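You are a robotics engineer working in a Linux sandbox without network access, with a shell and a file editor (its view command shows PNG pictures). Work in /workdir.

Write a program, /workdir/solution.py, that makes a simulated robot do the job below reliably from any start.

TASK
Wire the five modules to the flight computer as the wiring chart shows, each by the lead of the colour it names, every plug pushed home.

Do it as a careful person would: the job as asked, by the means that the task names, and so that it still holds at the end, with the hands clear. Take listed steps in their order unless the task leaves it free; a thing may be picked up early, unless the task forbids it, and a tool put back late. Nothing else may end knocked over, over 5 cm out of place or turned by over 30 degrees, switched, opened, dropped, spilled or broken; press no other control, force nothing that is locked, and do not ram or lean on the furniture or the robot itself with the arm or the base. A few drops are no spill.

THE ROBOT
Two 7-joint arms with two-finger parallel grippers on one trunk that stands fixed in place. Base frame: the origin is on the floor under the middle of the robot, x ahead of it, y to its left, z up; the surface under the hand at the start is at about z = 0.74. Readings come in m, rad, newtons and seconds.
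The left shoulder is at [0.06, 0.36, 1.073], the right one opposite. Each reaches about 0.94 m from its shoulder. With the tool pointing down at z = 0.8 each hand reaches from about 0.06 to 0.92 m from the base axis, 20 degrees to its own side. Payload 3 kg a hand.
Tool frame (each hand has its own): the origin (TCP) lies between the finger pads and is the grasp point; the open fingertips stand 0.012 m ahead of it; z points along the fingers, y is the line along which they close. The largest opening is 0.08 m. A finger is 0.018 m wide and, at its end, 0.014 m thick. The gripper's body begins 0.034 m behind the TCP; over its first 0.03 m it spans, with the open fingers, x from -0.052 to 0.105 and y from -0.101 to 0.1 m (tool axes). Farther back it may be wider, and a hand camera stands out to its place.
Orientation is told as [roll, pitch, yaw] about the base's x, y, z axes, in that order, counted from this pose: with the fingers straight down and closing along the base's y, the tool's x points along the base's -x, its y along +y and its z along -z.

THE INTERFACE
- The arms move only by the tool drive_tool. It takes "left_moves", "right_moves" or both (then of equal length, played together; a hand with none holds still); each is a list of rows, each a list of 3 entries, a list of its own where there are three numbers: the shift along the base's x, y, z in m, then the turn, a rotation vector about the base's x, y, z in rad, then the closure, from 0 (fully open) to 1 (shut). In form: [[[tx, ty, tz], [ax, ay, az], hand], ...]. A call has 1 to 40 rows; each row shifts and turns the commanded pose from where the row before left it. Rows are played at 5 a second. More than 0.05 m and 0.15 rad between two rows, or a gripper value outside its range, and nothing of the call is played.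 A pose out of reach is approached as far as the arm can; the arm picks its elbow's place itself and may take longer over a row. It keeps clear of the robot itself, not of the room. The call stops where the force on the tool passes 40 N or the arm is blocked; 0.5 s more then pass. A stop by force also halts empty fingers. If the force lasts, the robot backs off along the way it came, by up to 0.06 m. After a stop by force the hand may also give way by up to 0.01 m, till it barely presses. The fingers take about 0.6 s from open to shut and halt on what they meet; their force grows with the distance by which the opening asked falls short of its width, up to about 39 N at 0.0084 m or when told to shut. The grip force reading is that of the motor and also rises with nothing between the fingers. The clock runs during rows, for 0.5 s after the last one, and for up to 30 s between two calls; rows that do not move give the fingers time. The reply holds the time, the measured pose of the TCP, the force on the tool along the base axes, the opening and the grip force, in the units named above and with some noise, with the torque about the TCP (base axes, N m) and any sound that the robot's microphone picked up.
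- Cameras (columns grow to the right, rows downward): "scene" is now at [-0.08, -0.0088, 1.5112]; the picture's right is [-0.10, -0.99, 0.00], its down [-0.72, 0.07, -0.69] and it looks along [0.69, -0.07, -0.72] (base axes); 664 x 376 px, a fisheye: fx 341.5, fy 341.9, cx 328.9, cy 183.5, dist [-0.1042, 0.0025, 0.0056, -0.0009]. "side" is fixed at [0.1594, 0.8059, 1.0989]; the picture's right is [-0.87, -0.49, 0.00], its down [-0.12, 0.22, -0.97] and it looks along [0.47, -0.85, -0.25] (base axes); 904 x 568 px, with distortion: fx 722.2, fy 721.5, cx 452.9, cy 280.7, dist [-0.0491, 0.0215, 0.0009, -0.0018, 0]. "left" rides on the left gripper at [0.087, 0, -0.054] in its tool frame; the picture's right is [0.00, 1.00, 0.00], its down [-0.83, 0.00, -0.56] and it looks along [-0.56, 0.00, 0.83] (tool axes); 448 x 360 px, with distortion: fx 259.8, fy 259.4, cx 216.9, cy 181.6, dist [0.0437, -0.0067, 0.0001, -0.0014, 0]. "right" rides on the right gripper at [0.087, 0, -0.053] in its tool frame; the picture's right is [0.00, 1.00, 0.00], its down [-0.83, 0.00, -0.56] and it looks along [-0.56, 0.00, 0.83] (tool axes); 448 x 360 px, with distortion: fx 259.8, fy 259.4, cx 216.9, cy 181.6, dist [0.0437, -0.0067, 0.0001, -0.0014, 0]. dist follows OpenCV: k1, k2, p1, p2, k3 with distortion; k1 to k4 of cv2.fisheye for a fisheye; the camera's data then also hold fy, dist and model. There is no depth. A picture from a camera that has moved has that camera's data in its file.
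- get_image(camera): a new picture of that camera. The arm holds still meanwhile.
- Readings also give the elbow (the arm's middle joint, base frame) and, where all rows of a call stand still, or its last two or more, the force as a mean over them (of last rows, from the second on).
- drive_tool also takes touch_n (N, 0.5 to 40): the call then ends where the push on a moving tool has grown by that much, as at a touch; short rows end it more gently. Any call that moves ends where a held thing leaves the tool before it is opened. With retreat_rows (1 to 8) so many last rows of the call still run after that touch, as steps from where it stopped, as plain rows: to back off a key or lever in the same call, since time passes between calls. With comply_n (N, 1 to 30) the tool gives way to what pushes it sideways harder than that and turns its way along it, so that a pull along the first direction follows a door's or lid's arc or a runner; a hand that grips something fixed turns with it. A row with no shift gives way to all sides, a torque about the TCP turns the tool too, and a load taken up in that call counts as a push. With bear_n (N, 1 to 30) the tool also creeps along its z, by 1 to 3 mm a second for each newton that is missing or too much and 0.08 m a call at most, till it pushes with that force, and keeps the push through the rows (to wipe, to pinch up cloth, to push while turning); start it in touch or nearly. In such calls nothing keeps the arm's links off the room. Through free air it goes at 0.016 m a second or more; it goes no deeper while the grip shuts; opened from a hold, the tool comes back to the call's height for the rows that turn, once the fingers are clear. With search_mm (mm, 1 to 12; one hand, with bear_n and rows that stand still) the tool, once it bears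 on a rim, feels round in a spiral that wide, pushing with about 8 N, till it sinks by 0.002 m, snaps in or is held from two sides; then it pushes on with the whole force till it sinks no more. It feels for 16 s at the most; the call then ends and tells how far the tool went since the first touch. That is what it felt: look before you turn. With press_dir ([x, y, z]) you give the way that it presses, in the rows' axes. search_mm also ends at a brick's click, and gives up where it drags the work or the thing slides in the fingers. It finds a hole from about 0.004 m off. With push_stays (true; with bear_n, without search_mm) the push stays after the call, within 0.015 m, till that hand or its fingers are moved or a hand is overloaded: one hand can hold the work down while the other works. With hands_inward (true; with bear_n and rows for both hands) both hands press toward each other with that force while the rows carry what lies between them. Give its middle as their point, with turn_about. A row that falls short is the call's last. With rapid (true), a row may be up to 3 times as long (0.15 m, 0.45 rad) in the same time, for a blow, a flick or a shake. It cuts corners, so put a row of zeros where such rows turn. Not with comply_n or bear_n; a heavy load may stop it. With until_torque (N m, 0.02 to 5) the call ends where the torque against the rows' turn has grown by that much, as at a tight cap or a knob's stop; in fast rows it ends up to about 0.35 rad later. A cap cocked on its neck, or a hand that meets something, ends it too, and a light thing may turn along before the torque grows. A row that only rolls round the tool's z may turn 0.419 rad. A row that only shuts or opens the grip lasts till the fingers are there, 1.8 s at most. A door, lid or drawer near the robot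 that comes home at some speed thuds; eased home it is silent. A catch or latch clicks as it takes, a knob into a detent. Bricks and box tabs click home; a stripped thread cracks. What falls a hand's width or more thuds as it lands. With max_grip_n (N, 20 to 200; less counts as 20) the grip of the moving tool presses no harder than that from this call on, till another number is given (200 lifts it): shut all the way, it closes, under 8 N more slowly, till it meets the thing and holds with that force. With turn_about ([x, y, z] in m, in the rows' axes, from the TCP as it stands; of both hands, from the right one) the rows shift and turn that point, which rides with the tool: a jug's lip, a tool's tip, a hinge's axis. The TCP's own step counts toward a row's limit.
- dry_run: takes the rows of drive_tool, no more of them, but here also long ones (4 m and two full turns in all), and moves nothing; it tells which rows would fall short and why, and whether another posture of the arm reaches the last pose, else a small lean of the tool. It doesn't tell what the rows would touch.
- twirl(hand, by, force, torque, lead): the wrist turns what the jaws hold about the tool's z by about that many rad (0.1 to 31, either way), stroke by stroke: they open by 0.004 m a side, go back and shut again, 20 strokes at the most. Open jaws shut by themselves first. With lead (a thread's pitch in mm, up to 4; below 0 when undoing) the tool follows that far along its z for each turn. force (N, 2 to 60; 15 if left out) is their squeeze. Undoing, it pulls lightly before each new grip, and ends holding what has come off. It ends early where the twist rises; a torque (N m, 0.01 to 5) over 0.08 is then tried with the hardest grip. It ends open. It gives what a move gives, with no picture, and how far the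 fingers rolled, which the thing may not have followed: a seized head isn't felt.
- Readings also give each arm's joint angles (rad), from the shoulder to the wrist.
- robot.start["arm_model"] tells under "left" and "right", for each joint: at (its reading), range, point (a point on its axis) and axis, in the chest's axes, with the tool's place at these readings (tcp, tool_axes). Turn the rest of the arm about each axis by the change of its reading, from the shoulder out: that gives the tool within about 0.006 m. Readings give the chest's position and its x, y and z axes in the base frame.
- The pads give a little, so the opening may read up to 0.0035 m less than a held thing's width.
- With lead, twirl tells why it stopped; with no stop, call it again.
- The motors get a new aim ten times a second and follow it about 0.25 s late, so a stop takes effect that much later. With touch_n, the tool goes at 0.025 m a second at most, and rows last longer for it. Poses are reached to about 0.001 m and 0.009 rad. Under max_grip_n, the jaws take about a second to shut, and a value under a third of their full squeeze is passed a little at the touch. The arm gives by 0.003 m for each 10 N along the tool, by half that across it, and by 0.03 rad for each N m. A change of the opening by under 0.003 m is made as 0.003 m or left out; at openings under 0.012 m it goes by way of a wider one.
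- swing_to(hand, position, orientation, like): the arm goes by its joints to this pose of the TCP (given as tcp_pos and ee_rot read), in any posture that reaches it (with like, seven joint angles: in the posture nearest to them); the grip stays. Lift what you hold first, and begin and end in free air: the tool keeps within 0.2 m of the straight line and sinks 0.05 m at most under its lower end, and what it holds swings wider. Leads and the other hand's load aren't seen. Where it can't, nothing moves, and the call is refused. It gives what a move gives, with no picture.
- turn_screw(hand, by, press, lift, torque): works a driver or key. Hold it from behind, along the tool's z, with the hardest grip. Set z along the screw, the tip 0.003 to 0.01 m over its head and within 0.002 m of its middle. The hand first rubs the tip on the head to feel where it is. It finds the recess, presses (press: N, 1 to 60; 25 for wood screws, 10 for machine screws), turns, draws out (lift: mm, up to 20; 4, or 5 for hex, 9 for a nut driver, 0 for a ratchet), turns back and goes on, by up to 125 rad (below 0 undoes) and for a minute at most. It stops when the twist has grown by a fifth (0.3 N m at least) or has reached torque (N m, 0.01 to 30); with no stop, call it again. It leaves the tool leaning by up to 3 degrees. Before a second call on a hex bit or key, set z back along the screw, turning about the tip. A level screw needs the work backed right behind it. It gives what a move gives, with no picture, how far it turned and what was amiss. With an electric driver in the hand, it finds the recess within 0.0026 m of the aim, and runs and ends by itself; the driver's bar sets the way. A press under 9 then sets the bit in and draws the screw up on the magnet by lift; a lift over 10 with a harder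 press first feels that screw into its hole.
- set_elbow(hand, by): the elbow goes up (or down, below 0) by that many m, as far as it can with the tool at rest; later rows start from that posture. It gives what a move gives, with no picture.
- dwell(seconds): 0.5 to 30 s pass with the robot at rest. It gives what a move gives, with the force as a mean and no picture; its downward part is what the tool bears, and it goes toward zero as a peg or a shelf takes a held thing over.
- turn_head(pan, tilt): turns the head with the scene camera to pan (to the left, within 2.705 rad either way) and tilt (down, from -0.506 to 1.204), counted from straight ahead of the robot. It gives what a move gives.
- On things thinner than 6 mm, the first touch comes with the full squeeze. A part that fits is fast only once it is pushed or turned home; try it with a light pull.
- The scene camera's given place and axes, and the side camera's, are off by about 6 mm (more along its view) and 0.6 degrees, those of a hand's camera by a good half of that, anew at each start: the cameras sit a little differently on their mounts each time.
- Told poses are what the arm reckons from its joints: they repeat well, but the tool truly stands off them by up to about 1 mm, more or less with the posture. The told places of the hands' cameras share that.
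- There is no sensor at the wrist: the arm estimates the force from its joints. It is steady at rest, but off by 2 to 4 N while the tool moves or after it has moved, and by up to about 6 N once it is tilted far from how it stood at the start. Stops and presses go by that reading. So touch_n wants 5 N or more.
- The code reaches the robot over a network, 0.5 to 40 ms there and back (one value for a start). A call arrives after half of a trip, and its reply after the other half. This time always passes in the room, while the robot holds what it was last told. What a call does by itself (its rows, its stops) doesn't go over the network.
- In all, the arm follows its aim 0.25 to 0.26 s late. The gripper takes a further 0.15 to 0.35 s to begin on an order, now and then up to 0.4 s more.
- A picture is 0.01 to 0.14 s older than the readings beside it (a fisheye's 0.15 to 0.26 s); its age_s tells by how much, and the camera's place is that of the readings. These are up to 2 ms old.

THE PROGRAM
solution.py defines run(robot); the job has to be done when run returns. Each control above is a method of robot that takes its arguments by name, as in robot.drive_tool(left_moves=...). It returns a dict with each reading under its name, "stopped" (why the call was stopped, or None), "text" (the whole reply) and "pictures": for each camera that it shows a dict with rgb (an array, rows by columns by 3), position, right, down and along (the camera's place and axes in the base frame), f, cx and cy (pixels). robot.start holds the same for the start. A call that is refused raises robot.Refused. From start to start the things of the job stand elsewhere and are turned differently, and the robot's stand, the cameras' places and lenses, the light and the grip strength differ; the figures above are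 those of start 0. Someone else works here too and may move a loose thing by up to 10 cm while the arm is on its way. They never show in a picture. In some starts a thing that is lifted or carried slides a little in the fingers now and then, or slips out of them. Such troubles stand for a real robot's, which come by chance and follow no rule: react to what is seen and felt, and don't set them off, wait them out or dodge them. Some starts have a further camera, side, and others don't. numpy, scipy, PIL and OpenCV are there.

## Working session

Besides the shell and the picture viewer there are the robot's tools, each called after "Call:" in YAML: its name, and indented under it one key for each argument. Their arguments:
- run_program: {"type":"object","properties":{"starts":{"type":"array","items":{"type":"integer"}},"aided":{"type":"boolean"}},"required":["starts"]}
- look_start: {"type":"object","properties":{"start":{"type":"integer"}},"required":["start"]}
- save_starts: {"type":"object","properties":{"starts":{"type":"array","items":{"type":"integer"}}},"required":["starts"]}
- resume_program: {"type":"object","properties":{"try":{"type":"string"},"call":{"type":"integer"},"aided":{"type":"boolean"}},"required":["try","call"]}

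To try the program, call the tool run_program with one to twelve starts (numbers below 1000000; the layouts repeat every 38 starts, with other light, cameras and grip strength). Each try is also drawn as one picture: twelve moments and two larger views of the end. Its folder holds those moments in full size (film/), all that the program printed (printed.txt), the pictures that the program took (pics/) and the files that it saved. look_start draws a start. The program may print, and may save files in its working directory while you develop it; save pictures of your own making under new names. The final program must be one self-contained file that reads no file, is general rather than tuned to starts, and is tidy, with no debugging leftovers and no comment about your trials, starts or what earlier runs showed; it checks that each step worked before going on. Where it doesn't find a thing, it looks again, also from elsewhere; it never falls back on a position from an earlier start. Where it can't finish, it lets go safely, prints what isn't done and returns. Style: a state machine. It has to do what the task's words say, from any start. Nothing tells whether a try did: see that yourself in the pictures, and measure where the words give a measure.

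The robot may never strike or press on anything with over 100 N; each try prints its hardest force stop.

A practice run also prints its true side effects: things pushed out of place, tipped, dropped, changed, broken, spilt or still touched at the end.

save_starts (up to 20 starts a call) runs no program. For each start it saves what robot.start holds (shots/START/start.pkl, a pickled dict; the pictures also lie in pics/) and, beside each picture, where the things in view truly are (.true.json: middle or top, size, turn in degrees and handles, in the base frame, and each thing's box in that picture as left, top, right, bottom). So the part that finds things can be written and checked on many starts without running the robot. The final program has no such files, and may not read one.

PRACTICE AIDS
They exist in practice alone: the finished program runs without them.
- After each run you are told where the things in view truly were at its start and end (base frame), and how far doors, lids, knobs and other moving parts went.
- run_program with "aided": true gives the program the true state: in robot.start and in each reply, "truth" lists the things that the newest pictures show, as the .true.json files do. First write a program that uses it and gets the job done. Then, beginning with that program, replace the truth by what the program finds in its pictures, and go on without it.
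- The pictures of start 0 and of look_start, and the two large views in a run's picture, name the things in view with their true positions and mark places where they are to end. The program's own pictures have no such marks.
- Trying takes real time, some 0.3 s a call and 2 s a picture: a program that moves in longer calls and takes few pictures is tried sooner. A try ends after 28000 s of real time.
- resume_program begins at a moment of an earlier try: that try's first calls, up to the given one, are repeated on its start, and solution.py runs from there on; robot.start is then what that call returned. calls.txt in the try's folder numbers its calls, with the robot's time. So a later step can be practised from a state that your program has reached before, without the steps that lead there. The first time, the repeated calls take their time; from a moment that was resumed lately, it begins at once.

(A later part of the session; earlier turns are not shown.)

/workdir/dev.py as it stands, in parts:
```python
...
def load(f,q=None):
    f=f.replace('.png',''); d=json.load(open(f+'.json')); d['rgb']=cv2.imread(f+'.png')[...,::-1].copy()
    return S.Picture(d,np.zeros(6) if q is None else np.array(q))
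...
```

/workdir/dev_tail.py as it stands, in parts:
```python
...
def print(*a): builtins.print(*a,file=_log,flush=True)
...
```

Call:
resume_program:
  try: "020_start13"
  call: 218

```text
start 13: the program crashed; ended at 365 s after 1 calls; force stops 0; side effects: none; picture: runs/023_start13/film.png
truly, at the start (base frame, m): white lead middle [0.576, 0.119, 0.743]; white plug middle [0.583, 0.36, 0.746], turned -1.0 degrees; white plug middle [0.553, -0.12, 0.746], turned 169.0 degrees; green lead middle [0.396, -0.089, 0.743]; green plug middle [0.405, 0.151, 0.746], turned -2.0 degrees; green plug middle [0.387, -0.33, 0.746], turned 178.0 degrees; yellow lead middle [0.516, -0.038, 0.747]; yellow plug middle [0.53, 0.202, 0.748], turned -74.0 degrees; yellow plug middle [0.473, -0.274, 0.748], turned 34.0 degrees; blue lead middle [0.575, -0.198, 0.743]; blue plug middle [0.585, 0.044, 0.747], turned -1.0 degrees; blue plug middle [0.565, -0.44, 0.747], turned 178.0 degrees; red lead middle [0.468, -0.149, 0.743]; red plug middle [0.418, 0.086, 0.746], turned 12.0 degrees; red plug middle [0.518, -0.384, 0.746], turned -170.0 degrees; wiring chart middle [0.799, -0.067, 0.885], turned -89.0 degrees
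truly, at the end (base frame, m): white lead middle [0.556, 0.098, 0.747]; white plug middle [0.62, 0.285, 0.774], turned -90.0 degrees; white plug middle [0.518, -0.136, 0.746], turned 166.0 degrees; green lead middle [0.396, -0.089, 0.743]; green plug middle [0.405, 0.151, 0.746], turned -2.0 degrees; green plug middle [0.387, -0.33, 0.746], turned 178.0 degrees; yellow lead middle [0.518, -0.037, 0.743]; yellow plug middle [0.543, 0.202, 0.748], turned -3.0 degrees; yellow plug middle [0.468, -0.272, 0.746], turned 164.0 degrees; blue lead middle [0.53, -0.155, 0.75]; blue plug middle [0.462, 0.052, 0.747], turned 30.0 degrees; blue plug middle [0.622, -0.305, 0.774], turned -90.0 degrees; red lead middle [0.468, -0.149, 0.743]; red plug middle [0.418, 0.086, 0.746], turned 12.0 degrees; red plug middle [0.518, -0.384, 0.746], turned -170.0 degrees; wiring chart middle [0.799, -0.067, 0.885], turned -89.0 degrees
time_s: 365.1
left_tcp_pos: [0.5395, 0.2058, 0.8435]
left_ee_rot: [-0.04, 0.024, 1.522]
left_contact_force: [0.9, -2.0, 0.3]
left_torque: [0.16, 0.14, -0.05]
left_opening: 0.0273
left_grasp_force: 0.0
left_joint angles: [2.852, -0.325, -2.59, 2.405, -0.367, 0.438, 2.089]
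left_elbow: [0.2329, 0.366, 1.35]
left hand out of reach, approached as far as the arm can: row 1 (row 1: joint 1, 7 at its end (1 is at the shoulder); short by 0.04 m and 0.035 rad)
right_tcp_pos: [0.4859, -0.4195, 1.0051]
right_ee_rot: [-0.002, 0.248, 0.005]
right_contact_force: [0.9, -0.6, 0.4]
right_torque: [0.14, 0.17, -0.07]
right_opening: 0.0801
right_grasp_force: 0.0
right_joint angles: [-0.756, -0.159, 0.618, 2.36, 0.056, 1.159, -0.19]
right_elbow: [0.1051, -0.3359, 1.3961]
left joints allow a turn about the tool's z of: [6.283, 0.0]
chest position: [0.0002, 0.0002, 1.0731]
chest axes: [[1.0, 0.0, 0.0], [0.0, 1.0, 0.0], [0.0, 0.0, 1.0]]
head pan, tilt: [-0.168, 0.738]
dict_keys(['stopped', 'text', 'left hand would fall short', 'pictures']) left hand would fall short: row 1, 2, 3 (row 1: joint 1, 7 at its end (1 is at the shoulder); short by 0.011 m and 0.017 rad; another posture of the arm reaches the last pose)
Traceback (most recent call last):
  File "solution.py", line 227, in run
    print([np.round(j['range'],2).tolist() for j in robot.start['arm_model']['left']['joints']] if 'arm_model' in robot.start else list(robot.start))
                                                    ~~~~~~~~~~~~~~~~~~~~~~~~~~~~~~~~^^^^^^^^^^
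KeyError: 'joints'
```

```bash
cd /workdir
python3 -c "
import pickle,glob
s=pickle.load(open('shots/0/start.pkl','rb')); a=s['arm_model']['right']; print(a['at'],a['range'][6],a['axis'][0],a['axis'][6])"; for s in 2 3 11 26; do ./lg.sh 020_start$s | grep -v "snap> | push(\S* \S*)$\|snap> | <T[^|]* | push([^)]*)$" | cut -c1-300; echo; done
```

```text
[0.17645, -0.31102, 0.14172, 2.44119, 0.05114, 1.0081, 0.28501] [-3.64774, 2.07694] [0.0, 0.0, 1.0] [0.0008, 0.0003, -1.0]
c78 white C D52 y-94 h-75 | l z0.0 (3 -0 -76) sc1.02 top0 | draw_out
c94 white M D40 y385 h75 | l z0.0 (-3 0 84) sc1.04 top0 | draw_out
c110 yellow M D40 y-158 h-90 | r z0.9 (-10 -0 -97) sc0.68 top0 | draw_out
c126 red C D36 y254 h90 | l z0.1 (0 4 87) sc0.75 top0 | draw_out
c142 blue C D89 y154 h90 | l z0.7 (8 1 92) sc0.71 grip(-5 0) snag8.5 | uncover l z0.7 (8 1 92) sc0.71 grip(-5 0) al16 snag0.2 | op-0.6 | <T z7603[-0.6 -0.2 0.0]> | put_down
c211 white C D104 y-101 h-75 | l z0.4 (3 2 -83) sc1.03 grip(10 0) al2 snag8.6 | uncover l z0.4 (3 2 -83) sc1.03 grip(5 0) al10 snag0.1 | op-1.0 | <T z7597[-0.6 0.2 1.2]> | put_down
c329 blue C D182 y160 h90 | l z0.7 (1 3 84) sc0.72 top2  | op-0.8 | held(2.0 0.4 -0.1) tilt-3 | <T z787[0.0 1.6 -1.0]> | <T z787[-3.8 1.2 0.3]> | push(-6.5 -4.4) | push_home: the blue plug did not go home | put_down
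c430 green C D234 y-113 h-105 | r z-0.1 (-3 -0 -100) sc0.70  | op-0.7 | held(1.5 -0.4 -0.2) tilt1 | <T z7856[-0.1 -1.8 -0.3]> | < z7864[-4.9 3.5 -4.0]> | <T snap> | push(-6.7 -4.5 -0.0)
c456 green C D234 y-112 h-100 | check_all r-0.6/0.56 b-0.9/0.51 y-0.7/0.53 r-0.9/0.59 g-0.4/0.51 b-0.4/0.60 w0.4/0.78 y-0.3/0.53 g-0.4/0.57 w-0.1/0.79 | All five modules are wired.

c78 white C D29 y-94 h-75 | r z-0.1 (1 2 -82) sc0.97 top0 | <T z7672[-0.7 0.1 1.5]> | < z767[4.5 1.0 6.2]> | draw_out
c94 red C D30 y8 h60 | r z0.4 (-1 1 54) sc0.72 top1 grip(-10 0) al-5 snag0.1 | <T z7602[0.7 -0.7 1.4]> | op10.1 | pick_up: the fingers meet something beside the plug
c359 green M D241 y317 h99 | check_all r-0.9/0.63 b-1.0/0.56 y-1.1/0.52 r-0.7/0.62 g-0.7/0.58 b-0.9/0.60 w1.0/0.79 y0.3/0.54 g0.4/0.57 w0.5/0.80 | All five modules are wired.

c78 white C D18 y34 h-60 | l z-0.2 (2 1 -66) sc0.97 top0 | <T z7673[-1.1 1.0 0.5]> | < z7671[3.5 0.4 6.3]> | draw_out
c118 white C D60 y19 h-75 | l z-0.2 (1 1 -75) sc0.94 grip(10 0)  | op-0.5 | held(-0.1 0.2 -1.6) | <T z7868[-4.3 1.2 0.4]> | < z7912[-27.9 1.2 0.9]> | <F40 at 49 z7911[-9.9 2.4 3.7]> | push(-7.9 6.2 6.2) | push_home: the white plug did not go home | <T z7634[-0.4 -0.1 0.5]> | put_down
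c220 yellow C D178 y166 h90 | l z0.6 (-6 -1 88) sc0.71 grip(10 0) al-5 snag6.0 | uncover l z0.6 (-6 -1 88) sc0.71 grip(10 0) al-12 snag0.5 | op-0.4 | put_down
c387 green C D243 y-107 h-102 | check_all r0.0/0.60 b-0.2/0.53 y0.0/0.57 r0.2/0.60 g0.4/0.58 b0.3/0.60 w0.9/0.83 y0.5/0.54 g0.1/0.63 w0.1/0.82 | All five modules are wired.

c78 white M D58 y382 h90 | l z0.0 (-1 -1 95) sc0.95 top0 | draw_out
c94 blue M D29 y-345 h-90 | r z-0.4 (-0 -0 -92) sc0.67 top0 | <T z7696[-0.1 -0.8 0.7]> | < z7666[-0.1 -0.3 5.9]> | draw_out
c135 blue C D29 y160 h105 | l z0.7 (1 1 103) sc0.66 top0 | <T z7694[-0.3 0.7 -1.2]> | < z768[3.0 -0.6 4.6]> | draw_out
c151 blue C D46 y165 h105 | l z0.8 (-1 3 108) sc0.69 grip(-10 0)  | op-0.8 | held(2.9 0.6 -1.6) | <T z7873[-2.2 1.6 1.8]> | <sank z7894[-4.4 1.7 -1.4]> | <T z7892[-4.1 0.8 -2.4]> | push(-11.7 -3.4 -3.0) | push_home: the blue plug did not go home | <T z7632[0.4 1.6 1.5]> | put_down
c179 white C D15 y-86 h-60 | l z0.8 (6 -1 -64) sc0.89 top0 | <T z7677[0.6 2.0 1.7]> | < z7546[3.7 1.4 1.0]> | draw_out
c195 white C D19 y-84 h-60 | l z0.7 (-0 2 -59) sc0.99 top0 | <T z7677[0.1 0.9 2.8]> | < z7611[0.8 -0.8 -1.0]> | draw_out
c211 white C D25 y-80 h-45 | l z0.3 (1 2 -53) sc1.00 grip(10 0) al-5 snag5.8 | uncover l z0.3 (1 2 -53) sc1.00 grip(10 0) al-20 snag0.1 | op-1.1 | <T z7608[-2.0 0.8 -0.2]> | put_down
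c354 yellow C D207 y289 h105 | l z0.6 (4 -2 101) sc0.73  | op-0.9 | held(1.6 0.8 -0.7) | <T z786[-0.8 0.8 -2.7]> | < z7887[-5.4 1.0 -4.8]> | < snap> | push(-7.6 -4.6 4.7)
c380 green M D243 y340 h90 | l z0.0 (-0 -2 90) sc0.74  | op-0.9 | held(1.0 0.9 -0.4) | <T z7866[0.4 0.2 0.2]> | <sank z7914[-3.3 2.5 -2.3]> | <T z791[1.3 -0.2 -5.7]> | push(-6.1 -2.5 -0.8) | push_home: the green plug did not go home | <T z7594[0.6 2.7 0.3]> | put_down
c409 green M D196 y327 h60 | l z-0.3 (-0 -1 67) sc0.73  | op-0.9 | held(0.0 0.1 0.5) tilt1 | <T z7861[-2.1 1.1 -1.4]> | <sank z7873[3.6 -0.1 -4.2]> | <T snap> | push(-6.3 -1.6 0.7)
c434 green C D249 y-101 h-105 | r z-0.0 (-2 -0 -99) sc0.68  | op-0.9 | held(1.6 0.2 -0.8) tilt3 | <T z7857[0.5 -1.5 0.0]> | < z7901[-4.4 4.0 -8.3]> | push(-8.8 -6.2) | push_home: the green plug did not go home | <T z7615[1.4 -0.9 0.5]> | put_down
c513 red M D261 y-345 h-101 | check_all r-0.3/0.57 b0.2/0.50 y-1.1/0.53 r-0.2/0.53 g0.2/0.57 b-0.3/0.62 w0.6/0.86 y-0.0/0.51 g0.4/0.57 w-0.0/0.81 | All five modules are wired.
```

```bash
cd /workdir && ls && cat build.sh && wc -l src/*.py && cat src/a_base.py
```

```text
__pycache__
ba.pkl
ba.py
build.sh
c.py
c2.py
cal1.py
cal2.py
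collect_tail.py
dev.py
dev_tail.py
geo.py
lg.sh
lib0.py
lib1.py
mont.py
pad.npy
pics
runs
shots
solution.py
src
start0
t1.py
t2.py
t3.py
t4.py
t5.py
v
#!/bin/bash
cd /workdir; if [ "$1" = final ]; then cat src/*.py > solution.py; else cat src/*.py dev_tail.py > solution.py; fi; python3 -m py_compile solution.py && wc -l solution.py
  220 src/a_base.py
  193 src/b_survey.py
  288 src/c_plugs.py
   56 src/d_grip.py
  357 src/e_job.py
 1114 total
"""Wires five modules to the flight computer as the wiring chart shows.

The robot finds the sockets, reads the chart and the labels, and then works through a state
machine: look, choose a plug, free it if need be, pick it up, push it home, check.
All lengths are in metres, in the base frame; orientations are (roll, pitch, yaw).
"""
import itertools
from dataclasses import dataclass, field

import cv2
import numpy as np
from scipy.optimize import least_squares, linear_sum_assignment
from scipy.spatial.transform import Rotation

# ---------------------------------------------------------------- the work and the hand

TABLE = 0.74
SOCKET_HEIGHT = TABLE + 0.0335
UNIT_TOP = TABLE + 0.052
PORT_PITCH = 0.044
PORT_COUNT = 5
SOCKET_SHAPES = ((0.013, 0.0055), (0.015, 0.0058), (0.0125, 0.009), (0.006, 0.006))
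MODULE_COUNT = 5
BODY_LENGTH = 0.028
RELIEF_LENGTH = 0.010
LEAD_LENGTH = 0.44

FULL_OPENING = 0.08
FINGER_REACH = 0.0123
FINGER_WIDTH = 0.018
FINGER_THICKNESS = 0.014
GRIP_HEIGHT = 0.0115
CRUISE_HEIGHT = TABLE + 0.125


@dataclass(frozen=True)
class Kind:
    """A lead: hue (degrees) and depth of its colour, its plugs' body and nose."""
    hue: float
    chroma: float
    width: float
    height: float
    nose: tuple


LEADS = {
    "white": Kind(0, 0.0, 0.021, 0.013, (0.009, 0.014, 0.005)),
    "green": Kind(169, 0.45, 0.017, 0.012, (0.009, 0.012, 0.0045)),
    "yellow": Kind(83, 0.95, 0.017, 0.012, (0.009, 0.012, 0.0045)),
    "blue": Kind(-112, 0.6, 0.016, 0.015, (0.012, 0.0117, 0.008)),
    "red": Kind(33, 0.75, 0.013, 0.013, (0.010, 0.0055, 0.0055)),
}


class Trouble(Exception):
    """A step did not work."""


def vec(*numbers):
    return np.array(numbers, float)


def wrap(angle):
    return (angle + np.pi) % (2 * np.pi) - np.pi


def turn(angles):
    """Rotation matrix of (roll, pitch, yaw)."""
    return Rotation.from_euler("xyz", angles).as_matrix()


def grid(corner, across, down, columns, rows):
    """Points of a plane, as an array of rows by columns by 3."""
    return (np.asarray(corner) + np.arange(columns)[None, :, None] * np.asarray(across)
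            + np.arange(rows)[:, None, None] * np.asarray(down))


def tint(logs, kind):
    """How much of a lead's colour there is in log-RGB values; about 1 on the lead itself."""
    red_green = logs @ np.float32([1, -1, 0]) / 2 ** 0.5
    yellow_blue = logs @ np.float32([1, 1, -2]) / 6 ** 0.5
    cos, sin = np.cos(np.radians(kind.hue)), np.sin(np.radians(kind.hue))
    along, aside = red_green * cos + yellow_blue * sin, yellow_blue * cos - red_green * sin
    return np.clip((along - 1.2 * abs(aside)) / kind.chroma, 0, 1).astype(np.float32)


# ---------------------------------------------------------------- cameras and arms

class Picture:
    """A hand camera's picture; `mount` corrects its told place (shift and turn, camera axes)."""

    def __init__(self, data, mount):
        self.rgb = data["rgb"]
        self.logs = np.log(self.rgb.astype(np.float32) + 12)
        self.told_place = np.array(data["position"], float)
        left, _, right = np.linalg.svd([data["right"], data["down"], data["along"]])
        self.told_axes = left @ right
        self.focus = vec(data["f"], data["fy"])
        self.middle = vec(data["cx"], data["cy"])
        self.distortion = np.array(data["dist"], float)
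        self.correct(mount)
        height, width = self.rgb.shape[:2]
        self.clear = np.ones((height, width), np.float32)
        self.clear[int(0.7 * height):, :int(self.middle[0] - 0.2 * width)] = 0
        self.clear[int(0.7 * height):, int(self.middle[0] + 0.2 * width):] = 0

    def correct(self, mount):
        self.place = self.told_place + mount[:3] @ self.told_axes
        self.axes = Rotation.from_rotvec(mount[3:]).as_matrix().T @ self.told_axes

    def project(self, points):
        local = (points - self.place) @ self.axes.T
        depth = np.maximum(local[..., 2], 1e-3)
        x, y = local[..., 0] / depth, local[..., 1] / depth
        k1, k2, p1, p2, k3 = self.distortion
        r2 = np.minimum(x * x + y * y, 3.0)
        gain = 1 + r2 * (k1 + r2 * (k2 + r2 * k3))
        u = x * gain + 2 * p1 * x * y + p2 * (r2 + 2 * x * x)
        v = y * gain + p1 * (r2 + 2 * y * y) + 2 * p2 * x * y
        return np.stack([u, v], -1) * self.focus + self.middle

    def sample(self, points, layer):
        """A layer made from the picture, as it falls on a grid of points."""
        pixels = self.project(points).astype(np.float32)
        return cv2.remap(layer, pixels[..., 0], pixels[..., 1], cv2.INTER_LINEAR)

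    def log_grey(self, points):
        pixels = self.project(points).astype(np.float32)
        grey = self.rgb.astype(np.float32).mean(2)
        grey = cv2.remap(grey, pixels[..., 0], pixels[..., 1], cv2.INTER_CUBIC,
                         borderMode=cv2.BORDER_REPLICATE)
        return np.log(np.maximum(grey, 0) + 12)

    def shows(self, points, margin=8):
        """Whether points lie in the picture, clear of its rim and of the open fingers."""
        pixels = self.project(points)
        u, v = pixels[..., 0], pixels[..., 1]
        height, width = self.rgb.shape[:2]
        lowest = np.where(abs(u - self.middle[0]) < 0.2 * width - margin, height, 0.7 * height)
        return (u > margin) & (u < width - margin) & (v > margin) & (v < lowest - margin)


class Hand:
    """One arm. Moves start from the measured pose, so errors do not add up."""

    def __init__(self, robot, side):
        self.robot, self.side = robot, side
        self.sign = 1 if side == "left" else -1
        self.mount = np.zeros(6)
        self.closure = 0.0
        self.heard = []
        self.read(robot.start)

    def read(self, reply):
        self.position = np.array(reply[self.side + "_tcp_pos"], float)
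        self.angles = np.array(reply[self.side + "_ee_rot"], float)
        self.force = np.array(reply[self.side + "_contact_force"], float)
        self.opening = reply[self.side + "_opening"]
        self.heard += [line for line in reply["text"].splitlines() if line.startswith("heard")]

    def rows(self, poses, step):
        """Rows that lead through poses (position, angles); None keeps the one before."""
        rows, position, angles = [], self.position, self.angles
        for goal, goal_angles in poses:
            goal = position if goal is None else np.asarray(goal, float)
            goal_angles = angles if goal_angles is None else np.asarray(goal_angles, float)
            count = int(max(1, np.ceil(np.linalg.norm(goal - position) / step),
                            np.ceil(np.linalg.norm(goal_angles - angles) / 0.13)))
            turns = Rotation.from_euler("xyz", np.linspace(angles, goal_angles, count + 1))
            for spin in (turns[1:] * turns[:-1].inv()).as_rotvec():
                rows.append([((goal - position) / count).tolist(), spin.tolist(), self.closure])
            position, angles = goal, goal_angles
        return rows

    def play(self, rows, **options):
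        """Plays rows; tells whether they ran to their end."""
        for first in range(0, len(rows), 40):
            moves = {self.side + "_moves": rows[first:first + 40]}
            reply = self.robot.drive_tool(**moves, **options)
            self.read(reply)
            if reply["stopped"]:
                return False
        return True

    def follow(self, poses, opening=None, step=0.045, settle=0, **options):
        if opening is not None:
            self.closure = 1 - opening / FULL_OPENING
        still = [[[0, 0, 0], [0, 0, 0], self.closure]] * settle
        return self.play(self.rows(poses, step) + still, **options)

    def move(self, position=None, angles=None, **options):
        return self.follow([(position, angles)], **options)

    def shift(self, x, y, z, **options):
        return self.move(self.position + vec(x, y, z), **options)

    def grip(self, opening):
        self.closure = 1 - opening / FULL_OPENING
        self.play([[[0, 0, 0], [0, 0, 0], self.closure]] * 3)

    def travel(self, position, angles, opening=FULL_OPENING):
        """Goes to a pose by way of a height that clears the units."""
        if self.position[2] < CRUISE_HEIGHT - 0.03:
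            self.move(np.r_[self.position[:2], CRUISE_HEIGHT])
        over = np.r_[position[:2], max(position[2], CRUISE_HEIGHT)]
        poses = [(over, angles)] + [(position, None)] * int(position[2] < over[2])
        if not self.follow(poses, opening, settle=3):
            raise Trouble(f"the {self.side} hand was stopped on its way")

    def reaches(self, position, angles=(0, 0, 0)):
        wrist = position + turn(angles) @ vec(0, 0, 0.21)
        return np.linalg.norm(wrist - vec(0.06, 0.36 * self.sign, 1.073)) < 0.808

    def look(self):
        data = self.robot.get_image(camera=self.side)["pictures"][self.side]
        return Picture(data, self.mount)

    def look_from(self, position, angles):
        self.travel(position, angles)
        return self.look()
```

```bash
cd /workdir && cat src/c_plugs.py src/d_grip.py
```

```text
# ---------------------------------------------------------------- finding the plugs

@dataclass
class Unit:
    """The computer or a module: the middle of its face, its width and its depth."""
    face: np.ndarray
    width: float
    depth: float

    def corners(self, low, high, ahead=0.0, beside=0.0):
        x, y, half = self.face[0], self.face[1], self.width / 2 + beside
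        return np.array(list(itertools.product((x - ahead, x + self.depth), (y - half, y + half),
                                               (low, high))))

    def height(self, points, margin):
        """How high the unit, with whatever stands on it, may be at points."""
        steps = [(0, self.width / 2, UNIT_TOP), (0.025, self.width / 2, UNIT_TOP + 0.008)]
        if self.width < 0.1:
            steps += [(0.01, self.width / 2 + 0.013, TABLE + 0.015), (0.021, 0.025, UNIT_TOP + 0.013),
                      (0.028, 0.018, UNIT_TOP + 0.021), (0.052, 0.025, UNIT_TOP + 0.05)]
        behind, aside = points[:, 0] - self.face[0], abs(points[:, 1] - self.face[1])
        return np.max([top * ((behind > start - margin) & (behind < self.depth + margin)
                              & (aside < half + margin)) for start, half, top in steps], 0)


@dataclass
class Plug:
    """A plug as seen: the middle of its body; its x axis points along the nose."""
    colour: str
    centre: np.ndarray
    angles: np.ndarray
    score: float = 0.0

    @property
    def kind(self):
        return LEADS[self.colour]

    @property
    def heading(self):
        return self.angles[2]

    @property
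    def on_side(self):
        return abs(self.angles[0]) > np.pi / 4

    def point(self, along, across=0.0):
        return self.centre + turn((0, *self.angles[1:])) @ vec(along, across, 0)


class Sight:
    """A picture sorted into the leads' colours; the units and the fingers are left out."""

    def __init__(self, picture, units):
        self.picture = picture
        self.grey = picture.logs.mean(2)
        chroma = picture.logs - self.grey[..., None]
        chroma -= np.median(chroma[::4, ::4], (0, 1))
        clear = picture.clear * self.outside(units, TABLE + 0.016)
        self.layers = {}
        for colour, kind in LEADS.items():
            if kind.chroma:
                layer = tint(chroma, kind)
                alike = [unit for unit in units if np.mean(picture.sample(
                    grid(unit.face - vec(0, 0.02, 0.012), (0, 0.004, 0), (0, 0, 0), 11, 1), layer)) > 0.2]
                self.layers[colour] = layer * clear * self.outside(alike, TABLE)
        plain = np.clip(2 - np.linalg.norm(cv2.blur(chroma, (3, 3)), axis=2) / 0.14, 0, 1)
        self.pale = self.grey - self.ground(plain * picture.clear * self.outside(units, TABLE))
        self.layers["white"] = np.clip(self.pale / 0.3, 0, 1) * plain * clear

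    def outside(self, units, low):
        mask = np.ones_like(self.grey)
        for unit in units:
            for corners in (unit.corners(low, UNIT_TOP, 0.001, 0.002),
                            unit.corners(low, UNIT_TOP + 0.02, -0.012, 0.012)):
                if np.all((corners - self.picture.place) @ self.picture.axes[2] > 0.02):
                    hull = cv2.convexHull(np.int32(self.picture.project(corners)))
                    cv2.fillConvexPoly(mask, hull, 0)
        return mask

    def ground(self, weight):
        """The bare table's brightness, which changes slowly over the picture."""
        def smooth(layer):
            small = cv2.resize(layer, None, fx=0.25, fy=0.25, interpolation=cv2.INTER_AREA)
            return cv2.resize(cv2.GaussianBlur(small, (0, 0), 5), layer.shape[::-1])

        trust = weight + 1e-4
        for _ in range(3):
            level = smooth(self.grey * trust) / smooth(trust)
            trust = weight * np.exp(-((self.grey - level) / 0.15) ** 2) + 1e-4
        return level

    def sample(self, points, colour):
        return self.picture.sample(points, self.layers[colour])


def plug_stencil(kind, heading, step):
    """Weights that give about 1 on a plug with that heading and less than 0.5 on a cable."""
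    x, y = np.mgrid[-25:26, -25:26] * step
    along = x * np.cos(heading) + y * np.sin(heading)
    aside = abs(y * np.cos(heading) - x * np.sin(heading))
    ahead = 0.016 if kind.chroma else 0.025
    body = abs(along) < BODY_LENGTH / 2 - 0.001
    parts = ((0.8, body & (aside < kind.width / 2) & (aside > 0.002)),
             (0.2, (along < -0.015) & (along > -0.03) & (aside < 0.003)),
             (-0.6, body & (aside > kind.width / 2 + 0.005) & (aside < kind.width / 2 + 0.009)),
             (-0.2, (along > ahead) & (along < ahead + 0.01) & (aside < 0.006)),
             (-0.2, (along < -0.018) & (along > -0.026) & (aside > 0.006) & (aside < 0.011)))
    return sum(weight * part / part.sum() for weight, part in parts).astype(np.float32)


class TableMap:
    """The leads on the table, from pictures taken high above it."""
    STEP = 0.0015

    def __init__(self, sights, units):
        face, ys = units[0].face[0], [unit.face[1] for unit in units]
        self.corner = vec(face - 0.33, min(ys) - 0.2, TABLE + 0.009)
        columns = round((max(ys) - min(ys) + 0.43) / self.STEP)
        self.points = grid(self.corner, (0, self.STEP, 0), (self.STEP, 0, 0), columns, 268)
        weights = [sight.picture.sample(self.points, sight.picture.clear)
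                   / np.linalg.norm(self.points - sight.picture.place, axis=2) ** 12 for sight in sights]
        total = np.sum(weights, 0) + 1e-6
        self.layers = {colour: np.float32(sum(sight.sample(self.points, colour) * weight
                                              for sight, weight in zip(sights, weights)) / total)
                       for colour in LEADS}
        brown = np.uint8(255 * np.minimum(self.layers["red"] + self.layers["yellow"], 1))
        self.floor = cv2.dilate(np.uint8(cv2.medianBlur(brown, 41) > 30), np.ones((9, 9))) > 0
        self.floor[:10] = True

    def plugs(self, colour, count=4):
        """The places that look most like a plug of a colour, the best first."""
        headings = np.arange(-np.pi, np.pi, np.pi / 12)
        scores = np.array([cv2.filter2D(self.layers[colour], -1,
                                        plug_stencil(LEADS[colour], heading, self.STEP))
                           for heading in headings])
        best, found = scores.max(0) * ~self.floor, []
        for _ in range(count):
            row, column = np.unravel_index(best.argmax(), best.shape)
            centre = self.points[row, column] - vec(0, 0, 0.002)
            angles = vec(0, 0, headings[scores[:, row, column].argmax()])
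            found.append(Plug(colour, centre, angles, float(best[row, column])))
            best[np.linalg.norm(self.points - centre, axis=2) < 0.028] = 0
        return found

    def room(self):
        """For each point of the table, the distance to the nearest lead or edge."""
        taken = (np.max(list(self.layers.values()), 0) > 0.45) | self.floor
        return cv2.distanceTransform(np.uint8(~taken), cv2.DIST_L2, 3) * self.STEP


BOX_CORNERS = np.array(list(itertools.product((-0.5, 0.5), repeat=3)))
BOX_EDGES = np.array([pair for pair in itertools.combinations(range(8), 2)
                      if np.sum(BOX_CORNERS[pair[0]] != BOX_CORNERS[pair[1]]) == 1])
EDGE_FACES = np.sign(BOX_CORNERS[BOX_EDGES].sum(1))


def box_edges(picture, slopes, centres, axes, size):
    """For many poses of a box: per edge, the picture's slope inward and if it is on the outline."""
    corners = picture.project(centres[:, None] + np.einsum("nij,kj->nki", axes, BOX_CORNERS * size))
    eye = np.einsum("nij,ni->nj", axes, picture.place - centres)
    outline = np.sum(eye[:, None] * EDGE_FACES > size / 2, 2) == 1
    first, last = corners[:, BOX_EDGES[:, 0]], corners[:, BOX_EDGES[:, 1]]
    normal = (last - first)[..., ::-1] * (1, -1)
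    normal *= np.sign(np.sum(normal * (corners.mean(1, keepdims=True) - first), 2, keepdims=True))
    along = np.linspace(0.1, 0.9, 7)[:, None]
    pixels = np.float32(first[:, :, None] + along * (last - first)[:, :, None]).reshape(len(axes), -1, 2)
    slope = cv2.remap(slopes, pixels, None, cv2.INTER_LINEAR).reshape(len(axes), 12, 7, 2)
    length = np.linalg.norm(normal, axis=2)
    inward = np.einsum("nekd,ned->nek", slope, normal / np.maximum(length, 1e-6)[..., None])
    return inward, outline, length


def slopes_of(layer, blur):
    """The picture's gradient, scaled so that a sharp step of 1 gives about 1."""
    smooth = cv2.GaussianBlur(np.float32(layer), (0, 0), blur)
    return np.dstack(np.gradient(smooth)[::-1]) * np.float32(2.5 * np.hypot(blur, 1))


def outline_scorer(sights, colour, on_side, blur):
    """A function that tells for many poses how well a plug's outline fits the pictures (0 to 1)."""
    kind = LEADS[colour]
    order = [0, 2, 1] if on_side else [0, 1, 2]
    body, nose = vec(BODY_LENGTH, kind.width, kind.height)[order] - 0.0005, np.array(kind.nose)[order]
    views = [(sight.picture, slopes_of(sight.grey, blur),
              slopes_of(sight.layers[colour] if kind.chroma else sight.pale / 0.35, blur))
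             for sight in sights]
    on_top = EDGE_FACES[:, 2] > 0

    def score(centres, axes):
        total = 0.0
        for picture, grey_slopes, own_slopes in views:
            inward, outline, length = box_edges(picture, own_slopes, centres, axes, body)
            weight = length * (outline if kind.chroma else np.maximum(0.5 * outline, on_top))
            total += np.sum(np.tanh(1.2 * inward).mean(2) * weight, 1) / weight.sum(1)
            nose_centres = centres + axes[:, :, 0] * (BODY_LENGTH + nose[0]) / 2
            inward, outline, length = box_edges(picture, grey_slopes, nose_centres, axes, nose)
            weight = length * outline * (EDGE_FACES[:, 0] >= 0)
            total += 0.25 * np.sum(abs(np.tanh(4 * inward).mean(2)) * weight, 1) / weight.sum(1)
        return total / len(views)

    return score


def search(scorers, start, spread):
    """Cross-entropy search, with one scorer after the other; gives (best, its score)."""
    random = np.random.default_rng(0)
    mean, covariance = np.array(start, float), np.diag(np.square(spread))
    for scorer in scorers:
        for _ in range(5):
            trials = random.multivariate_normal(mean, covariance, 300, method="cholesky")
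            best = trials[np.argsort(scorer(trials))[-40:]]
            covariance = 0.7 * np.cov((best - mean).T, bias=True) + 0.3 * covariance \
                + 0.5 * np.outer(best.mean(0) - mean, best.mean(0) - mean)
            mean = best.mean(0)
    return mean, float(scorers[-1](mean[None])[0])


def fit_plug(sights, guess):
    """A plug's pose on the table from close views, lying flat or on its side."""
    kind, fits = guess.kind, []
    for on_side in (False, True):
        size = vec(BODY_LENGTH, kind.width, kind.height)[[0, 2, 1] if on_side else [0, 1, 2]]

        def resting(outline, size=size):
            def score(poses):
                axes = turn(poses[:, 3:])
                gap = poses[:, 2] - abs(axes[:, 2]) @ size / 2 - TABLE
                lift = poses[:, 2] - size[2] / 2 - TABLE
                return outline(poses[:, :3], axes) - 20 * np.maximum(-gap - 0.0007, 0) - 3 * abs(lift)
            return score

        scorers = [resting(outline_scorer(sights, guess.colour, on_side, blur)) for blur in (2.5, 1.4, 0.7)]
        start = np.r_[guess.centre[:2], TABLE + size[2] / 2 + 0.001, 0, 0, guess.heading]
        pose, score = search(scorers, start, (0.003, 0.003, 0.003, 0.12, 0.1, 0.15))
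        pose[3] = wrap(2 * pose[3] + on_side * np.pi) / 2
        fits.append(Plug(guess.colour, pose[:3], vec(pose[3], pose[4], wrap(pose[5])), score))
    guess.fits = fits
    return max(fits, key=lambda plug: plug.score - 0.02 * plug.on_side)


def colour_at(sight, centre, axes):
    """The lead's colour that shows most on the top of a plug's body, or None."""
    points = grid(centre + axes @ vec(-0.012, -0.004, 0.006), 0.002 * axes[:, 1], 0.002 * axes[:, 0], 5, 8)
    shares = {colour: sight.sample(points, colour).mean() for colour in LEADS}
    colour = max(shares, key=lambda name: shares[name] * (1 if LEADS[name].chroma else 0.5))
    return colour if shares[colour] > 0.25 else None


def fit_seated_plug(sight, colour, socket):
    """How far a plug's body stands off its socket, and how well it is seen there."""
    def seated(outline):
        def score(shifts):
            centres = socket - vec(BODY_LENGTH / 2, 0, 0) + shifts
            return outline(centres, np.tile(np.eye(3), (len(shifts), 1, 1))) - 20 * abs(shifts[:, 1:]).sum(1)
        return score

    scorers = [seated(outline_scorer([sight], colour, False, blur)) for blur in (2, 0.8)]
    shift, score = search(scorers, (-0.002, 0, 0), (0.003, 0.001, 0.0005))
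    return -shift[0], score


def find_clutter(sights, plug):
    """Points along the middles of the cables and on the plugs that lie round a plug."""
    step, heights = 0.001, TABLE + np.arange(0.001, 0.04, 0.001)
    axes = turn((0, 0, plug.heading))
    plane = grid(plug.centre * (1, 1, 0) - axes @ vec(0.04, 0.04, 0),
                 step * axes[:, 1], step * axes[:, 0], 81, 81)
    space = plane + heights[:, None, None, None] * vec(0, 0, 1)
    pixels = [np.float32(sight.picture.project(space)).reshape(-1, 81, 2) for sight in sights]
    clutter = []
    for colour in LEADS:
        seen = np.array([cv2.remap(cv2.GaussianBlur(np.float32(sight.layers[colour]), (0, 0), 1.6),
                                   where, None, cv2.INTER_LINEAR) for sight, where in zip(sights, pixels)])
        agreed = np.prod(seen, 0).reshape(space.shape[:3]) ** (1 / len(sights))
        best = agreed.max(0)
        peak = np.maximum(agreed - 0.93 * best, 0) + 1e-9
        points = plane + (np.tensordot(heights, peak, 1) / peak.sum(0))[..., None] * vec(0, 0, 1)
        points = points[(best > 0.42) & (best > 0.88 * cv2.dilate(best, np.ones((5, 5))))]
        along, aside = abs(((points - plug.centre) @ axes)[:, :2].T) 
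        ahead = (points - plug.centre) @ axes[:, 0] > 0
        half = (plug.kind.height if plug.on_side else plug.kind.width) / 2
        own = (aside < half + 0.004) & (along < 0.04) if colour == plug.colour else np.zeros(len(points), bool)
        if colour == "white":
            own |= ahead & (along > 0.012) & (along < 0.03) & (aside < 0.009)
        clutter.append(points[~own])
    return np.vstack(clutter)


# ---------------------------------------------------------------- planning a grip

@dataclass
class Grip:
    """A pose of the hand round a plug; `offset` is the plug's middle in the hand's axes."""
    position: np.ndarray
    angles: np.ndarray
    opening: float
    offset: np.ndarray
    snag: float
    cost: float


def hand_outline(opening):
    """Points on the underside of the hand, from the TCP: x ahead, y to the left, z up."""
    body = itertools.product((-0.027, 0, 0.027), np.linspace(-0.101, 0.101, 41), (0.034,))
    box = itertools.product((0.04, 0.055), (-0.03, 0, 0.03), (0.042,))
    camera = itertools.product((-0.113, -0.094, -0.075), (-0.03, 0, 0.03), (0.046,))
    fingers = [(x, side * (opening / 2 + FINGER_THICKNESS + 0.28 * (z + FINGER_REACH)), z)
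               for x in (-FINGER_WIDTH / 2, FINGER_WIDTH / 2) for side in (-1, 1)
               for z in np.linspace(-FINGER_REACH, 0.034, 6)]
    return np.array([*body, *box, *camera, *fingers])


def clears_units(units, position, angles, opening, margin=0.002):
    points = position + hand_outline(opening) @ turn(angles).T
    return all(np.all(points[:, 2] > unit.height(points, margin) + margin) for unit in units)


def snag(clutter, position, angles, opening):
    """How much cable the fingers would press on or pinch, roughly in mm of its length."""
    x, y, z = ((clutter - position) @ turn(angles)).T
    inside = (np.clip((FINGER_WIDTH / 2 + 0.003 - abs(x)) / 0.002, 0, 1)
              * np.clip((opening / 2 + FINGER_THICKNESS + 0.002 - abs(y)) / 0.006, 0, 1))
    return np.sum(inside * np.clip((z + FINGER_REACH + 0.0005) / 0.004, 0, 1)) / 2


def plan_grip(plug, units, hand, clutter=np.zeros((0, 3)), alongs=(-0.0015, -0.005, 0.002)):
    """The best grip on a plug that the hand reaches and that keeps it off the units, or None."""
    kind, grips = plug.kind, []
    width, height = (kind.height, kind.width) if plug.on_side else (kind.width, kind.height)
    pitch = plug.angles[1] if abs(plug.angles[1]) > 0.07 else 0.0
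    for along, lean, gap in itertools.product(alongs, (0, 0.09, -0.09, 0.17, -0.17), (0.005, 0.003)):
        angles, opening = vec(lean, pitch, plug.heading), width + 2 * gap
        centre = plug.centre.copy()
        lying = TABLE + height / 2 + abs(np.sin(lean)) * width / 2 + abs(np.sin(pitch)) * BODY_LENGTH / 2
        centre[2] = lying if centre[2] < lying + 0.0015 else centre[2]
        offset = vec(-along, 0, -GRIP_HEIGHT)
        position = centre - turn(angles) @ offset
        if hand.reaches(position, angles) and clears_units(units, position, angles, opening):
            snagged = snag(clutter, position, angles, opening)
            cost = snagged + 12 * abs(lean) + 200 * abs(along - alongs[0]) + 0.5 * (gap < 0.004)
            grips.append(Grip(position, angles, opening, offset, snagged, cost))
    return min(grips, key=lambda grip: grip.cost, default=None)
```

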